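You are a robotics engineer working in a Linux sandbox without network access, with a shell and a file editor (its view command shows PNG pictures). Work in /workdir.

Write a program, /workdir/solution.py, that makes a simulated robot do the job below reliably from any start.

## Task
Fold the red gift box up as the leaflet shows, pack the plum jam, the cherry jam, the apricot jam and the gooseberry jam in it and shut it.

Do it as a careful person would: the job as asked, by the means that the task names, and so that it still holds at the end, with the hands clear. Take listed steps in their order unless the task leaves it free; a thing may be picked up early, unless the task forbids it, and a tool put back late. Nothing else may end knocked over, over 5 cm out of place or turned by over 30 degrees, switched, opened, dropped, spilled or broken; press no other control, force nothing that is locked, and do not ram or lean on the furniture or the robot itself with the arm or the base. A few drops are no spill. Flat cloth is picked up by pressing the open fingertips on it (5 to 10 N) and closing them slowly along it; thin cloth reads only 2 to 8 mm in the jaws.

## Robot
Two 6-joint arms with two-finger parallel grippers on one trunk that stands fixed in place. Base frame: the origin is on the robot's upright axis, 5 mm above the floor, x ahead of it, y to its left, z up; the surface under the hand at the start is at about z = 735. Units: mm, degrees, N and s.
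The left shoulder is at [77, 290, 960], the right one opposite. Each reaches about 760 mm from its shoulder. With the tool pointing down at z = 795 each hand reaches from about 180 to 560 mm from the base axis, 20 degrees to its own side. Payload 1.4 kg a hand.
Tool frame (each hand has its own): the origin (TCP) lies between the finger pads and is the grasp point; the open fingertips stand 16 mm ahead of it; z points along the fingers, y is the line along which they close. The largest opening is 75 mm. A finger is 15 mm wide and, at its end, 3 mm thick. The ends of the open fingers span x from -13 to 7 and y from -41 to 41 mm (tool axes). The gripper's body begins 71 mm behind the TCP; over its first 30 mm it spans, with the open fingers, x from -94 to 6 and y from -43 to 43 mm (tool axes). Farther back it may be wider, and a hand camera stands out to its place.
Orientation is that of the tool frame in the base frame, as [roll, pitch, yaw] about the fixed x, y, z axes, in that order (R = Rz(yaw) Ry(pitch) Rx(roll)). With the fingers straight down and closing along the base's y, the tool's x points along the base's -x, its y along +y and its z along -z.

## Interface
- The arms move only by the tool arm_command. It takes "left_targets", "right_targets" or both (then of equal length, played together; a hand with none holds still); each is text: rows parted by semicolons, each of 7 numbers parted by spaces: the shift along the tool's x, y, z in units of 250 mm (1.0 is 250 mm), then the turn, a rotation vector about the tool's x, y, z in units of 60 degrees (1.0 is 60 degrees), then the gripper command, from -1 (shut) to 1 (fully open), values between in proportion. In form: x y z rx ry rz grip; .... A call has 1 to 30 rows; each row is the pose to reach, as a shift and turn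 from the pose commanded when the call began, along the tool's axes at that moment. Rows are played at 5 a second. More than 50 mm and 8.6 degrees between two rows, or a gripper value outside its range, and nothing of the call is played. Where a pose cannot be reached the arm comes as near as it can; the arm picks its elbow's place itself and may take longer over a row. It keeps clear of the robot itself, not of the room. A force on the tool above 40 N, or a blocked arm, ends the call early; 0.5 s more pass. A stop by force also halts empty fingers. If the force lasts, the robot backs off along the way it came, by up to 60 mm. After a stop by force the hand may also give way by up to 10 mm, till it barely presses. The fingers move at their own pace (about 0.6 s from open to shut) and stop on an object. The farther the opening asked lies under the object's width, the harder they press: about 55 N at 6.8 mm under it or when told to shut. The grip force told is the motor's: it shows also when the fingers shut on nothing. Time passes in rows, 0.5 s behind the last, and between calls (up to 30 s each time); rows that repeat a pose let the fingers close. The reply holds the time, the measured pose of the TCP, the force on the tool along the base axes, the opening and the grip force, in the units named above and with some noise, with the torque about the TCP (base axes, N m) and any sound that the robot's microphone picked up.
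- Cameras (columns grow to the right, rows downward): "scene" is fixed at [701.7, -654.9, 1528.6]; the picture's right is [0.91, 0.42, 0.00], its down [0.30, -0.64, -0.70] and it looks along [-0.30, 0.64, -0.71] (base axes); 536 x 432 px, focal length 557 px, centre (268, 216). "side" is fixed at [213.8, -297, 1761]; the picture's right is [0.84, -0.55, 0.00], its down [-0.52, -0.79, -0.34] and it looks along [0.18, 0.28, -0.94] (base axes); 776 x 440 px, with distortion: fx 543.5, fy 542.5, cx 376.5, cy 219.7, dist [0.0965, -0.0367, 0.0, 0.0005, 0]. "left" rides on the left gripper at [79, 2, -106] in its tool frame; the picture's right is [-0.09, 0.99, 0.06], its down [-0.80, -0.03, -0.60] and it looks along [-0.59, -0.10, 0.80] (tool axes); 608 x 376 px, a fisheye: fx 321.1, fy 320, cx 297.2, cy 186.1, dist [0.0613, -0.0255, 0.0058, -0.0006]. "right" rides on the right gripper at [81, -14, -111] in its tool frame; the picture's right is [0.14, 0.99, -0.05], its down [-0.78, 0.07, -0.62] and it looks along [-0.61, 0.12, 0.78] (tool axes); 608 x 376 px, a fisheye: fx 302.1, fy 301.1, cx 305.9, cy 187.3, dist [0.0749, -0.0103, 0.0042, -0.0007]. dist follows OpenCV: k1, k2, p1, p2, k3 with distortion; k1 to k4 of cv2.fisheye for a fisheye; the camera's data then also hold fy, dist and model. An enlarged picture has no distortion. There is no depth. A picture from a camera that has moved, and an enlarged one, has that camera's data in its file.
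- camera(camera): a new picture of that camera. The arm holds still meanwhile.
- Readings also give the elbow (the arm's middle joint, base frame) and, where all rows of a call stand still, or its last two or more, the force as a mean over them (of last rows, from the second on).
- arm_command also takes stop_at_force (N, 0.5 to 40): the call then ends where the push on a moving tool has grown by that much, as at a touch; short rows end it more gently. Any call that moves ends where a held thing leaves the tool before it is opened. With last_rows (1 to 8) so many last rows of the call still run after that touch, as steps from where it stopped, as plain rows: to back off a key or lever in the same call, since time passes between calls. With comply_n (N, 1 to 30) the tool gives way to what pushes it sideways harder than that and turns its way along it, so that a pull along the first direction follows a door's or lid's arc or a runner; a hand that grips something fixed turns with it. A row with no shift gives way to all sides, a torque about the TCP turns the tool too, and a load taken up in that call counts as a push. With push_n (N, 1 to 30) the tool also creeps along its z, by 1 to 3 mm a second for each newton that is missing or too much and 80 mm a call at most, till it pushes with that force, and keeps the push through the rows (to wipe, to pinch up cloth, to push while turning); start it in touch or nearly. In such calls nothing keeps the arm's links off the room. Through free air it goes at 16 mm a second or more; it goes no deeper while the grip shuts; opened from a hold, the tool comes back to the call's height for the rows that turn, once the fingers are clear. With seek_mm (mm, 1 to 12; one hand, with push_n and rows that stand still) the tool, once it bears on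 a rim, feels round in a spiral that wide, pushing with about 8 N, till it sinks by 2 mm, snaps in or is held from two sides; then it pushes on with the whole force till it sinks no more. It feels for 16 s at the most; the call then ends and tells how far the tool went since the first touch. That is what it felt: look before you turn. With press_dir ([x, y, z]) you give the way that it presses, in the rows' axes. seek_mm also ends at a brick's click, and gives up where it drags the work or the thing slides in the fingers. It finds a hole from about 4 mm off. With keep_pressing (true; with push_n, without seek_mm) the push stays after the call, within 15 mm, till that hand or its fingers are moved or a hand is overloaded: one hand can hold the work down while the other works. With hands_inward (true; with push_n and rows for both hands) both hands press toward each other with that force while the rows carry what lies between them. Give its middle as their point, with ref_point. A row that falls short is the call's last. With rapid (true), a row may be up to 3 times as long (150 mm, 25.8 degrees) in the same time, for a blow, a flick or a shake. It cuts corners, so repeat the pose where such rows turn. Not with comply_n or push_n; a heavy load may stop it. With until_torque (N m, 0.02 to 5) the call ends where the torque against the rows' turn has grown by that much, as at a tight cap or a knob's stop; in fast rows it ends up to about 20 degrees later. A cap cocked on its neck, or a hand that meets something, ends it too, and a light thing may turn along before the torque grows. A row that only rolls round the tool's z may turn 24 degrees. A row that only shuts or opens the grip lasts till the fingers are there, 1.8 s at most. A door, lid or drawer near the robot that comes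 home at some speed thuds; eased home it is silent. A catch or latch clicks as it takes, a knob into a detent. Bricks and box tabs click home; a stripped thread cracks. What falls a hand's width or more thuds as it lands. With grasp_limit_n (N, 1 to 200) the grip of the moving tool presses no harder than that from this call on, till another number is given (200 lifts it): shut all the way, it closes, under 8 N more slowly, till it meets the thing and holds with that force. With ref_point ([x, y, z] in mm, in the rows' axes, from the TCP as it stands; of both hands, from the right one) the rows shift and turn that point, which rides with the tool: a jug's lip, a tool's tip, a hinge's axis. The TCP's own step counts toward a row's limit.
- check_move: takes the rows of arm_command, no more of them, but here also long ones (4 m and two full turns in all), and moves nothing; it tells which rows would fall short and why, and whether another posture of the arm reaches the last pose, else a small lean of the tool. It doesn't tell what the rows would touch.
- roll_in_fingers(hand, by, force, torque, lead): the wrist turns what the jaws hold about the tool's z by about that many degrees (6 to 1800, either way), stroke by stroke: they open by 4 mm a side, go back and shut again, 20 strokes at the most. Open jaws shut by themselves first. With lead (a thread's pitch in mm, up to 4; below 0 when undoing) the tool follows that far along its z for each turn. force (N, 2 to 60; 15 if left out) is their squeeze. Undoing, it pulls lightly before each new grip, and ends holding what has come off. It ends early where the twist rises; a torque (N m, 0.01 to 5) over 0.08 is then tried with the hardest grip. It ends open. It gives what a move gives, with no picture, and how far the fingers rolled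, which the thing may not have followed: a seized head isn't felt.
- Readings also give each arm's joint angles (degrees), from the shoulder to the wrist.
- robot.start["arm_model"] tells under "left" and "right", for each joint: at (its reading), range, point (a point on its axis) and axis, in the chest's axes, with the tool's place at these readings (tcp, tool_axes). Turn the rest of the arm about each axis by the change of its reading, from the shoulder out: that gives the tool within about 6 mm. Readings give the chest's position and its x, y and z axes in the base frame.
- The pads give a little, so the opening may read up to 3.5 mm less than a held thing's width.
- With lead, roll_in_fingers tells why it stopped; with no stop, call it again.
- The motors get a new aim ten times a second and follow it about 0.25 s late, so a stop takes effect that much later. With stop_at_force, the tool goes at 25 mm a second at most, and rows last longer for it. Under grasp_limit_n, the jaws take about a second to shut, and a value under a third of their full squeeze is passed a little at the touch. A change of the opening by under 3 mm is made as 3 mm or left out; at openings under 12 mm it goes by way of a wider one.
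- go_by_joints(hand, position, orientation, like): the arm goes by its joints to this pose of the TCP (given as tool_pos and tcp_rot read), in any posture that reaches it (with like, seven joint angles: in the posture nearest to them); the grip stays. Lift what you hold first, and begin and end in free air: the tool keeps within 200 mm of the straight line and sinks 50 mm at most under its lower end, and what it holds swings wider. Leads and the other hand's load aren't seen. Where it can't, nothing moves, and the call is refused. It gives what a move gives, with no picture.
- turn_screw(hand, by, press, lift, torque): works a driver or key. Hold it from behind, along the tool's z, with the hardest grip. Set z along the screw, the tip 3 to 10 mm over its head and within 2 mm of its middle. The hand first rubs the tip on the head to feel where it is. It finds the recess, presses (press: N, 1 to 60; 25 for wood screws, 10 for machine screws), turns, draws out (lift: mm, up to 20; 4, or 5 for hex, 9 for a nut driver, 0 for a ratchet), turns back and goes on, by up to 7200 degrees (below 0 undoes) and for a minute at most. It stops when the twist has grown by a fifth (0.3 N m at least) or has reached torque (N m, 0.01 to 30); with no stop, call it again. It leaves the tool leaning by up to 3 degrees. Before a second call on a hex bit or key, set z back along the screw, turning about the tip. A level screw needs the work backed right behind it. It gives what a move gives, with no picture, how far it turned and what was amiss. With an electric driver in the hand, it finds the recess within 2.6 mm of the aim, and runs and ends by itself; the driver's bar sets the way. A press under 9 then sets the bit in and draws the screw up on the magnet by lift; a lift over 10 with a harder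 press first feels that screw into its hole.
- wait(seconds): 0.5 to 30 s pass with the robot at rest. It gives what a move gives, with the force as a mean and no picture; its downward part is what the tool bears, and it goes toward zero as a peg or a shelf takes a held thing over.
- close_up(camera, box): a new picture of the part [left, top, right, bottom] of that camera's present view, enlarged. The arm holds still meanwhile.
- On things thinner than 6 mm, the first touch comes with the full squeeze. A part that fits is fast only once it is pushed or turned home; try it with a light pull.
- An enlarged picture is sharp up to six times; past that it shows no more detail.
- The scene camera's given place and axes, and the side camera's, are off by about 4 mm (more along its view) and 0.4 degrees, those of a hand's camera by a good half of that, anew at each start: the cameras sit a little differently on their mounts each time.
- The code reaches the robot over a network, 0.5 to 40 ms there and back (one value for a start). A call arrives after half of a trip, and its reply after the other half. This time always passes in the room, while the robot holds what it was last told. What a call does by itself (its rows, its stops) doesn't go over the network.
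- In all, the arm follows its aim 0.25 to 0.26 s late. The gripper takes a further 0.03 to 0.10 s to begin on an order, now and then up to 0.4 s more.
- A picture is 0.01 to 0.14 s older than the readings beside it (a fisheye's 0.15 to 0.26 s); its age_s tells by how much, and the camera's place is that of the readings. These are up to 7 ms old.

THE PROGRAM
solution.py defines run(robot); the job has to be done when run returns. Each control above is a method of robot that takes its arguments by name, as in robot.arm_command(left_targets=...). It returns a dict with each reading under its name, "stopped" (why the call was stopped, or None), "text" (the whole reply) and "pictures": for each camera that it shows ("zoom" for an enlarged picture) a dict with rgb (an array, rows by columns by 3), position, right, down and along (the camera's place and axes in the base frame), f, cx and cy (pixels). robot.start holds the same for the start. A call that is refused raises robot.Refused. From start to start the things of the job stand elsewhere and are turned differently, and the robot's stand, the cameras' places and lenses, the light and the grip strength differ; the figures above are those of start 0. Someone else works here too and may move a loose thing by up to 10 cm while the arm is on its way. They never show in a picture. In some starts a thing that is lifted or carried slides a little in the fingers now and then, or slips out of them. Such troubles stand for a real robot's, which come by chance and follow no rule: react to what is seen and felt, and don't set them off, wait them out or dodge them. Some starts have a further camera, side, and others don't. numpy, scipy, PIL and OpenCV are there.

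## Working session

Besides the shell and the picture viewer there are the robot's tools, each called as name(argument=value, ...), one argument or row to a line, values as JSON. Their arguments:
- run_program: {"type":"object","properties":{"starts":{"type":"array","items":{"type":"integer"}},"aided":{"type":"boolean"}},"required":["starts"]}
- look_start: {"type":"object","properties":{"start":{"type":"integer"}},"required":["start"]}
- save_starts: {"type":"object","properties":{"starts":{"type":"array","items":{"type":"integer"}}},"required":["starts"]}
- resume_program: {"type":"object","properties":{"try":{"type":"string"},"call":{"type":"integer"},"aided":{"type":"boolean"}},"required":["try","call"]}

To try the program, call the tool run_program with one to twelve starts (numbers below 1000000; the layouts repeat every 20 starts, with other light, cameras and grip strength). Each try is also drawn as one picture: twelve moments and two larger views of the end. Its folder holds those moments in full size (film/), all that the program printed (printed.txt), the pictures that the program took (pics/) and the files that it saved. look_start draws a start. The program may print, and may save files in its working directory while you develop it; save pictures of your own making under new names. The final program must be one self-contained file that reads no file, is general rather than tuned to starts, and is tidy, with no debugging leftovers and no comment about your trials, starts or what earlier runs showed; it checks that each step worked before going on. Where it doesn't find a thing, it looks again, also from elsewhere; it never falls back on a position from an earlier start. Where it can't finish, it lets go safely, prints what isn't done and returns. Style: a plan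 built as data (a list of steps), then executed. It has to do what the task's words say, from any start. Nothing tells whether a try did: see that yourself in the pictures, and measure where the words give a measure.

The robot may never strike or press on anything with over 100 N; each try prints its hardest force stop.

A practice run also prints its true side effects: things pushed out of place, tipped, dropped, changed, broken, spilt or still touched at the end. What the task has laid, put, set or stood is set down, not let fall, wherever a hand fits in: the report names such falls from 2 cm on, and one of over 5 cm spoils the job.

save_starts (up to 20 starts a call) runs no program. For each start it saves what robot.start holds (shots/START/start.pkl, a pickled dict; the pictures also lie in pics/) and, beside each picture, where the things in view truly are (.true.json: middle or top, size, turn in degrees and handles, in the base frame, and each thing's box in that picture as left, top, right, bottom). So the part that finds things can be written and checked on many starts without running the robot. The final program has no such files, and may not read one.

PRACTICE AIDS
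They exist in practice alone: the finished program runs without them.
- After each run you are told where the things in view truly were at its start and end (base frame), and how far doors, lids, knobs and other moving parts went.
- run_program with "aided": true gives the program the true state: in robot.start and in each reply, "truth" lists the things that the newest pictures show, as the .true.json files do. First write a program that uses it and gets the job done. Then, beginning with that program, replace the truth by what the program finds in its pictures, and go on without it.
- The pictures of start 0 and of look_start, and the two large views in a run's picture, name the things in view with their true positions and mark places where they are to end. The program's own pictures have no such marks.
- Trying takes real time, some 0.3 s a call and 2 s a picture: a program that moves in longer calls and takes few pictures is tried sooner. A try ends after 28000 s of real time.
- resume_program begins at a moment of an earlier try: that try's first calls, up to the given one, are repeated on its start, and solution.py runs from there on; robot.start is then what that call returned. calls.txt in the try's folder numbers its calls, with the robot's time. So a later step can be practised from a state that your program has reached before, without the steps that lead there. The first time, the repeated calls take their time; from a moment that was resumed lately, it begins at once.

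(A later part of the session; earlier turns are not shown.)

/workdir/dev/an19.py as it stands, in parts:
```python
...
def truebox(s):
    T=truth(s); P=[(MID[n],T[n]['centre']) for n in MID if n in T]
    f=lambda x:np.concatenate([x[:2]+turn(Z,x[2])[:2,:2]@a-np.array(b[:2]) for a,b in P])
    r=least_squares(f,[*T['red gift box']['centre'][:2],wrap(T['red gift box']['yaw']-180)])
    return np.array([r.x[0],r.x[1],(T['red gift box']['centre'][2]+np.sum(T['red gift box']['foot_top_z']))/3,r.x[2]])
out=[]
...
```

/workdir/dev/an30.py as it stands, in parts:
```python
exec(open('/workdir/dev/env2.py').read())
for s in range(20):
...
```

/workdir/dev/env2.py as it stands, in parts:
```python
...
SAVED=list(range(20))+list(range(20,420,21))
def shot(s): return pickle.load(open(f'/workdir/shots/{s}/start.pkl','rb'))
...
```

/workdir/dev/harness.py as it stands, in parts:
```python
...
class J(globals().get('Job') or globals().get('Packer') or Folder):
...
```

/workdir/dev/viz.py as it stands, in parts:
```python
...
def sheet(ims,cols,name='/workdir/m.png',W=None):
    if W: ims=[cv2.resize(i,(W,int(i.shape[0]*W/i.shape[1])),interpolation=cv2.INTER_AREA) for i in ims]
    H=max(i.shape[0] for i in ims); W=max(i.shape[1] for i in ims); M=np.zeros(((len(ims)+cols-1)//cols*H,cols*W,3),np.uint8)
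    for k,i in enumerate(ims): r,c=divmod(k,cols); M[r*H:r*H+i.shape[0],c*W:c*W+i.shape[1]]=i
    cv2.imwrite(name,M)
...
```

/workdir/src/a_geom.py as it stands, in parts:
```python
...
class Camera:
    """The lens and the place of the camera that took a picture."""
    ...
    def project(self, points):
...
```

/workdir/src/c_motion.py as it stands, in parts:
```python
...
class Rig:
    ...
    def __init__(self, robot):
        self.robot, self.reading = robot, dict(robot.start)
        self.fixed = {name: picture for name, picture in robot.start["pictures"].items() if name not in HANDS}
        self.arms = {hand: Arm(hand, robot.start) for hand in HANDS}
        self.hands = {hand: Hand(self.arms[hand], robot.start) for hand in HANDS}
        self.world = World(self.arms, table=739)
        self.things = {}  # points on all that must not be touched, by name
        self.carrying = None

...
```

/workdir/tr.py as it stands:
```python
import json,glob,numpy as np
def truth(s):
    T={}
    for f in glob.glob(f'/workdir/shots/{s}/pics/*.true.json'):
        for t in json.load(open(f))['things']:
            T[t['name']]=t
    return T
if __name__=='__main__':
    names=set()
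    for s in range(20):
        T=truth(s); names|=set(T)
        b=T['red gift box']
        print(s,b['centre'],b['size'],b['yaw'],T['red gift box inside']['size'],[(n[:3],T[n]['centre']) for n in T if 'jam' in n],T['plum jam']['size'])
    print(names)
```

resume_program(
  try="064_start16",
  call=475,
  aided=true,
)

```text
start 16: the program ran to its end; ended at 1044 s after 135 calls; force stops 0; side effects: none; picture: runs/066_start16/film.png
truly, at the start (base frame, mm): red gift box middle [386.0, -31.0, 736.0], turned 179.0 degrees; plum jam middle [597.0, -182.0, 763.0], turned 37.0 degrees; red gift box inside top [386.0, -33.0, 738.0], turned 179.0 degrees; cherry jam middle [645.0, -10.0, 763.0], turned -122.0 degrees; apricot jam middle [617.0, -100.0, 763.0], turned 0.0 degrees; gooseberry jam middle [566.0, -290.0, 763.0], turned -155.0 degrees; red gift box right front ear middle [272.0, 74.0, 736.0], turned to -0.0 degrees (shut 90.0, open 0.0); red gift box lid middle [381.0, -230.0, 736.0], turned to 0.0 degrees (shut 90.0, open 0.0); red gift box right side middle [269.0, -28.0, 736.0], turned to 0.0 degrees (shut 90.0, open 0.0); red gift box back wall middle [384.0, -133.0, 736.0], turned to -0.0 degrees (shut 90.0, open 0.0); red gift box left lid wing middle [488.0, -236.0, 736.0], turned to 0.0 degrees (shut 90.0, open 0.0); red gift box lid flap middle [379.0, -323.0, 736.0], turned to 0.0 degrees (shut 90.0, open 0.0); red gift box right lid wing middle [275.0, -231.0, 736.0], turned to 0.0 degrees (shut 90.0, open 0.0); red gift box front wall middle [389.0, 71.0, 736.0], turned to -0.0 degrees (shut 90.0, open 0.0); red gift box wall top middle [390.0, 100.0, 736.0], turned to -0.0 degrees (shut 90.0, open 0.0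); red gift box left back ear middle [501.0, -136.0, 736.0], turned to 0.0 degrees (shut 90.0, open 0.0)
truly, at the end (base frame, mm): red gift box middle [354.0, -33.0, 736.0], turned 175.0 degrees; plum jam middle [391.0, -77.0, 759.0], turned -41.0 degrees; red gift box inside top [354.0, -35.0, 738.0], turned 175.0 degrees; apricot jam middle [528.0, -81.0, 756.0], turned 79.0 degrees; gooseberry jam middle [314.0, -12.0, 759.0], turned -49.0 degrees; red gift box back wall middle [347.0, -110.0, 762.0], turned to 87.7 degrees (shut 90.0, open 0.0); red gift box right back ear middle [284.0, -101.0, 762.0], turned to 89.7 degrees (shut 90.0, open 0.0); red gift box left back ear middle [410.0, -112.0, 762.0], turned to 89.6 degrees (shut 90.0, open 0.0); red gift box wall top middle [360.0, 40.0, 788.0], turned to 88.6 degrees (shut 90.0, open 0.0); red gift box lid middle [353.0, -40.0, 784.0], turned to 94.9 degrees (shut 90.0, open 0.0); red gift box front wall middle [361.0, 43.0, 762.0], turned to 89.4 degrees (shut 90.0, open 0.0)
truly, parts that move: red gift box right front ear turns from 90 (shut) to 0 (open) degrees: -0 at the start, -0 to -0 on the way, -0 at the end; red gift box lid turns from 90 (shut) to 0 (open) degrees: 0 at the start, 0 to 94.9 on the way, 94.9 at the end; red gift box right side turns from 90 (shut) to 0 (open) degrees: 0 at the start, 0 to 89.7 on the way, 89.7 at the end; red gift box back wall turns from 90 (shut) to 0 (open) degrees: -0 at the start, -0 to 90.7 on the way, 87.7 at the end; red gift box left lid wing turns from 90 (shut) to 0 (open) degrees: 0 at the start, 0 to 91.1 on the way, 89.9 at the end; red gift box lid flap turns from 90 (shut) to 0 (open) degrees: 0 at the start, 0 to 95.5 on the way, 84.7 at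 the end; red gift box right lid wing turns from 90 (shut) to 0 (open) degrees: 0 at the start, 0 to 98.6 on the way, 97.8 at the end; red gift box front wall turns from 90 (shut) to 0 (open) degrees: -0 at the start, -0 to 90.5 on the way, 89.4 at the end

look box=355,-27,-4 front=89 top=89 inner=90 back=44 lid=25 flap=49 LS=89 LFE=90 LBE=98 LW=90 RS=90 RFE=90 RBE=99 RW=98
plum right 25 8 [ 40. -36.  22.] [ 0.2 -0.4 -0.9]
gap 40.3 [-0.6  0.2 -1.3]
gap 40.3 [ 36.2 -38.4  18.5]

look back=43 lid=24
[ 40.5 -43.   22.8] 0

look 
cherry right 47 5 [176.4 -30.1  19. ] [ 0.   0.7 -0.7]
gap 40.3 [-2.2 -0.   0.6]
gap 40.3 [172.2 -31.9  15.9]

look 
[171.8 -29.8  19.8] 0

look 
cherry right 15 8 [-40. -36.  22.] [ 0.2  0.2 -1. ]
gap 40.3 [1.6 0.1 1.6]
gap 40.3 [-44.7 -41.3  20. ]

look RBE=96
[-42.8 -42.5  22.8] 0

look 
apricot right 33 5 [ 148.6 -108.7   19. ] [-0.1  0.5 -0.8]
gap 40.3 [ 0.5  1.9 -0.8]
gap 40.3 [ 145.2 -110.5   17.1]

look back=42 LW=91
[ 145.2 -112.1   19.8] 0

look 
apricot right 25 8 [-40.  20.  22.] [-0.1  0.4 -0.9]
gap 0.0 [2.6 0.3 0.8]
gap 0.0 [-44.9  14.2  18. ]

look box=354,-26,-4 back=40 lid=23 LW=90 RS=89
[176.9 -43.4  19.8] 0

look 
gooseberry right 15 8 [-40.  20.  22.] [-0.1  0.2 -1. ]
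gap 40.3 [-0.8  1.2 -1.3]
gap 40.3 [-42.7  16.6  20.9]

look box=354,-25,-4
[-42.2  13.7  22.8] 0
[ck 573 packed]

look 
R: front=90 r(-5,-191,28 g75)|R: back=63 lid=26 r(-4,-128,26 g75)|R: back=90 lid=29 r(-4,-75,29 g75)|R: back=91 lid=42 RBE=98 r(0,-73,37 g75)|R: lid=55 r(-1,-73,41 g75)|R: lid=59 r(-1,-17,85 g75)|
look front=89
R: lid=64 r(-1,-14,79 g75)|
look 
[ck 592 half]
L:  l(0,85,110 g56)|L: back=87 lid=70 flap=59 l(-4,81,90 g49)|L: box=354,-26,-4 back=86 lid=72 flap=76 LBE=93 RBE=93 l(-5,71,85 g42)|L: box=354,-27,-4 back=85 lid=73 flap=94 LBE=90 RBE=89 l(-3,61,83 g33)|R: box=354,-28,-5 flap=96 r(-1,-76,39 g75)|short 0.2 L: back=87 lid=84 flap=94 l(-3,66,53 g33)|L: box=354,-33,-5 lid=82 flap=93 LBE=89 l(1,45,76 g51)|L: inner=91 back=89 lid=93 flap=86 LBE=91 RBE=91 l(1,53,47 g51)|L: lid=94 l(1,53,45 g51)|off: LS=90 RS=90|[ck 604 down]

look back=88 lid=95 flap=85 LBE=90 RBE=90

look
```

View /workdir/runs/066_start16/film.png

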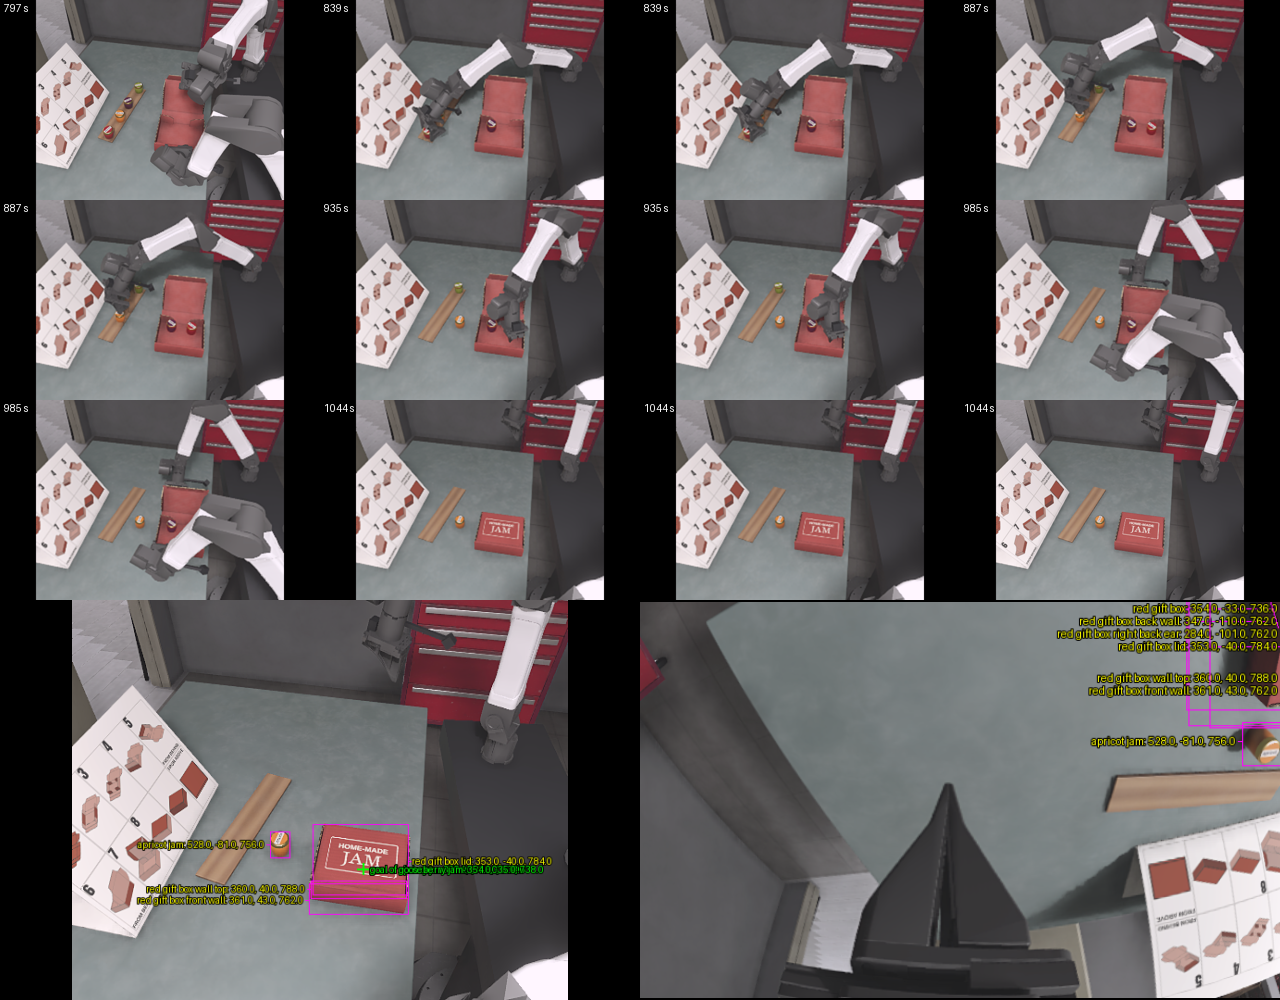

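```bash
cd /workdir && cat > dev/an32.py <<'E'
exec(open('/workdir/dev/env2.py').read())
ims=[]
for s in SAVED[::2][:20]:
    T=truth(s); st=shot(s); J=np.array([T[n+' jam']['centre'] for n in('plum','cherry','apricot','gooseberry')]); top=T['plum jam']['foot_top_z'][1]; c=J.mean(0)
    p=st['pictures']['scene']; cam=Camera(p)
    G=np.stack(np.meshgrid(np.arange(-110,110)+c[0],np.arange(-210,210)[::-1]+c[1],[top]),-1)[:,:,0]
    px=cam.project(G).astype(np.float32); im=cv2.remap(p['rgb'][...,::-1],px[...,0],px[...,1],cv2.INTER_CUBIC); cv2.putText(im,str(s),(2,12),0,.5,(0,255,255)); ims.append(im)
sheet(ims[:14],7)
E
python3 dev/an32.py; for r in 046 047 048 060 061 062 063; do echo "== $r"; cut -c1-700 runs/${r}_start16/printed.txt | grep -v '^$' | grep '^look' | cut -c1-200; done
```

```text
== 046
look box=351,-30,-1 inner=1 LS=86 LFE=82 LBE=78 RS=88 RFE=80 RBE=82
look top=0 inner=3
look top=0 inner=5
look top=0 inner=8
== 047
look box=352,-23,-1 inner=11 LS=86 LFE=82 LBE=78 RS=88 RFE=80 RBE=82
look front=28 back=20 LFE=85
== 048
look box=352,-23,-1 inner=11 LS=86 LFE=82 LBE=78 RS=88 RFE=80 RBE=82
look 
== 060
look box=352,-23,-1 front=52 top=30 inner=21 LS=84 LFE=83 LBE=78 RS=84 RFE=83 RBE=82
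look front=89 top=88
== 061
look box=351,-23,-1 front=89 top=88 inner=91 LS=89 LFE=90 LBE=78 RS=89 RFE=90 RBE=82
look flap=18
look 
look box=351,-24,-1 front=89 inner=90
== 062
look box=351,-25,-1 front=89 top=88 inner=91 flap=18 LS=89 LFE=90 LBE=78 RS=89 RFE=90 RBE=82
look 
look 
look 
look lid=24
look box=351,-24,-1 front=89 top=89
== 063
look box=351,-24,-1 front=89 top=89 inner=90 back=45 lid=24 flap=19 LS=89 LFE=90 LBE=99 RS=90 RFE=90 RBE=99
look LW=60
look 
look 
look RW=59
look back=45
```

View /workdir/m.png

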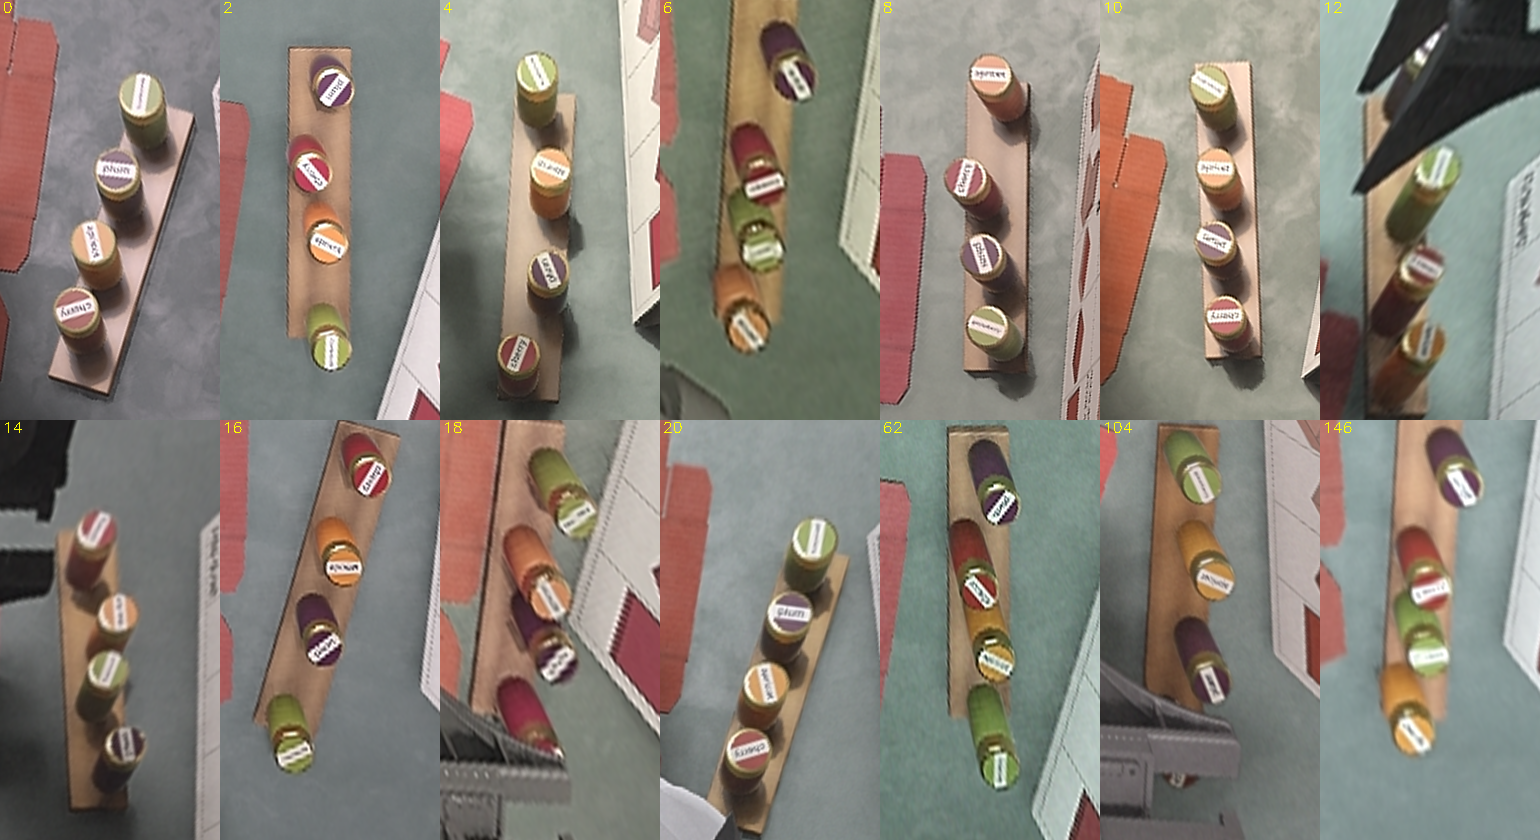

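```bash
cd /workdir && grep -v '^$' runs/046_start16/printed.txt | head -5 | cut -c1-900; echo; grep -v '^$' runs/048_start16/printed.txt | cut -c1-1100; echo;  grep -v '^$' runs/037_start16/printed.txt | sed 's/f[0-9]*F[0-9]*//g; s/ [lr]([-0-9,]* / /g' | cut -c1-600 | head -20
```

```text
look box=351,-30,-1 inner=1 LS=86 LFE=82 LBE=78 RS=88 RFE=80 RBE=82
-3f16F30: box=351,-29,-1 l(-22,119,0 g67)|-3f16F29:  l(-22,119,-1 g67)|0f15F28: top=2 inner=2 l(-22,119,0 g67)|4f14F27: top=4 inner=4 l(-21,118,0 g67)|8f12F29: top=7 inner=7 l(-22,118,0 g66)|12f10F28: top=10 inner=9 l(-22,117,0 g66)|16f16F29: top=12 inner=13 l(-22,116,0 g65)|20f13F28: top=14 inner=15 l(-22,115,0 g65)|22f10F29: inner=19 l(-22,116,0 g64)|22f10F30:  l(-22,115,0 g64)|[ck 238 rim]
look top=0 inner=3
-3f8F27: box=351,-27,-1 l(-22,118,0 g68)|-3f17F27:  l(-22,118,0 g68)|0f16F28: top=1 inner=6 l(-22,118,0 g67)|4f14F28: top=4 inner=9 l(-22,117,0 g67)|8f12F29: top=6 inner=12 l(-22,116,0 g67)|12f9F28: top=9 inner=14 l(-23,115,0 g66)|16f17F29: top=10 inner=16 l(-22,115,0 g66)|20f14F28: top=12 inner=19 l(-22,114,0 g66)|22f11F29: top=13 inner=21 l(-22,114,0 g65)|22f11F29: inner=22 l(-22,114,0 g65)|[ck 253 rim]
look top=0 inner=5

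look box=352,-23,-1 inner=11 LS=86 LFE=82 LBE=78 RS=88 RFE=80 RBE=82
[  0.  -15.    2.5] [-0.3  0.9  0.3] [-1.  0. -0.]
:  l(-2,201,4 g45)|:  l(0,202,0 g45)|: front=1 inner=12 l(7,172,1 g45)|: front=8 top=3 inner=16 l(0,162,17 g45)|: front=18 top=6 inner=18 l(0,155,36 g45)|: front=33 RS=86 l(0,142,55 g45)|: front=48 LS=85 LFE=83 RS=84 RFE=82 l(-1,126,70 g45)|: front=64 LS=84 LFE=85 RS=83 RFE=85 l(-1,106,80 g45)|: front=79 LS=83 LFE=88 RFE=88 l(-1,82,87 g45)|: front=90 top=8 inner=21 LFE=91 RFE=91 l(-1,62,86 g45)|: front=91 top=14 inner=28 LFE=98 RFE=98 l(-2,53,81 g45)|: top=28 inner=31 LFE=100 RFE=100 l(-2,46,74 g45)|: top=46 l(-2,42,64 g45)|: top=54 inner=38 LFE=97 RFE=97 l(-2,41,54 g45)|held: top=56 inner=41 LS=84 RS=84|: front=52 top=30 inner=21 LFE=83 RFE=83 l(2,130,67 g45)|
look 
[ck 305 front]

look box=386,-31,-1
-3: box=385,-31,-1 g69)|-3:  g68)|0: RS=2 g68)|4: RS=7 g68)|8: RS=13 g68)|12: RS=18 g67)|16: RS=24 g67)|20: RS=29 g66)|24: RS=35 g64)|28: RS=40 g63)|28:  g63)|
look RS=16
-3: box=384,-31,-1 g69)|-3:  g69)|0: RS=19 g68)|4: RS=24 g68)|8: RS=31 g67)|12: RS=36 g66)|16: RS=42 g64)|20: RS=47 g62)|24: RS=54 g60)|28: RS=59 g59)|28:  g59)|
look RS=28
-3: box=382,-30,-1 g68)|-3:  g68)|0: RS=32 g67)|4: RS=38 g66)|8: RS=50 g59)|12: RS=64 g51)|16: RS=99 g24)|20: RS=127 g17)|24: RS=134 g15)|28: RS=136 RFE=-2 RBE=-2 g14)|28: box=383,-30,-1 RFE=-3 RBE=-3 g14)|
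look RS=74 RFE=-1 RBE=-1
-3: box=379,-30,0 g63)|-3: box=377,-30,0 g53)|0: RS=86 g40)|4: RS=103 g38)|8: RS=128 g34)|12: RS=136 RFE=-2 RBE=-2 g31)|16: RFE=-3 RBE=-3 g30)|20: RS=138 RFE=-7 RBE=-7 g27)|24: RS=140 RFE=-11 RBE=-11 g26)|28: RS=144 RFE=-17 RBE=-17 g20)|28: RS=145 RFE=-19 RBE=-19 g14)|held: RS=147 RFE=-25 RBE=-25 g15)|
look RS=88 RFE=-10 RBE=-10
[ck 115 right side]
look 
-3: box=378,-30,0 g66)|-3:  g66)|0: box=377,-30,0 LS=4 g66)|4: LS=9 g66)|8: LS=14 g66)|12: LS=19 g65)|16: LS=24 g64)|20: LS=29 g64)|24: box=376,-30,0 LS=34 g62)|28: LS=39 g60)|28: box=376,-30,-1 g60)|
look box=375,-30,-1 LS=15
-3: box=377,-30,-1 LS=16 g68)|-3:  g68)|0: LS=19 g68)|4: LS=25 g68)|8: LS=31 g67)|12: LS=36 g66)|16: LS=42 RS=87 g64)|20: box=376,-30,-1 LS=47 g63)|24: LS=53 g61)|28: LS=58 g59)|28:  g59)|
look box=375,-30,-1 LS=28
-3: box=376,-30,-1 g66)|-3:  g66)|0: LS=33 g65)|4: LS=39 g64)|8: box=375,-30,-1 LS=45 g59)|12: box=373,-30,-1 LS=52 g54)|16: box=371,-30,-1 LS=58 g49)|20: LS=74 g38)|24: box=368,-30,-1 LS=99 g20)|28: box=362,-30,-1 LS=117 g2)|28: box=361,-30,-1 LS=118 g2)|
look box=355,-29,-1 LS=61
-3: box=357,-29,-1 LS=63 g56)|-3: box=358,-29,-1 LS=76 g45)|0: LS=92 g36)|4: LS=98 g36)|8: LS=104 g35)|12: LS=135 g29)|16: LS=136 LFE=-2 LBE=-2 g28)|20: LS=138 LFE=-6 LBE=-6 g26)|24: box=357,-29,-1 LFE=-7 LBE=-7 g25)|28: box=357,-29,-2 LS=144 LFE=-16 LBE=-16 g15)|28: LFE=-17 LBE=-17 g15)|held: box=356,-29,-2 LS=145 LFE=-21 LBE=-21 g15)|
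look box=352,-29,-1 LS=87 LFE=-7 LBE=-7
[ck 185 left side]
```

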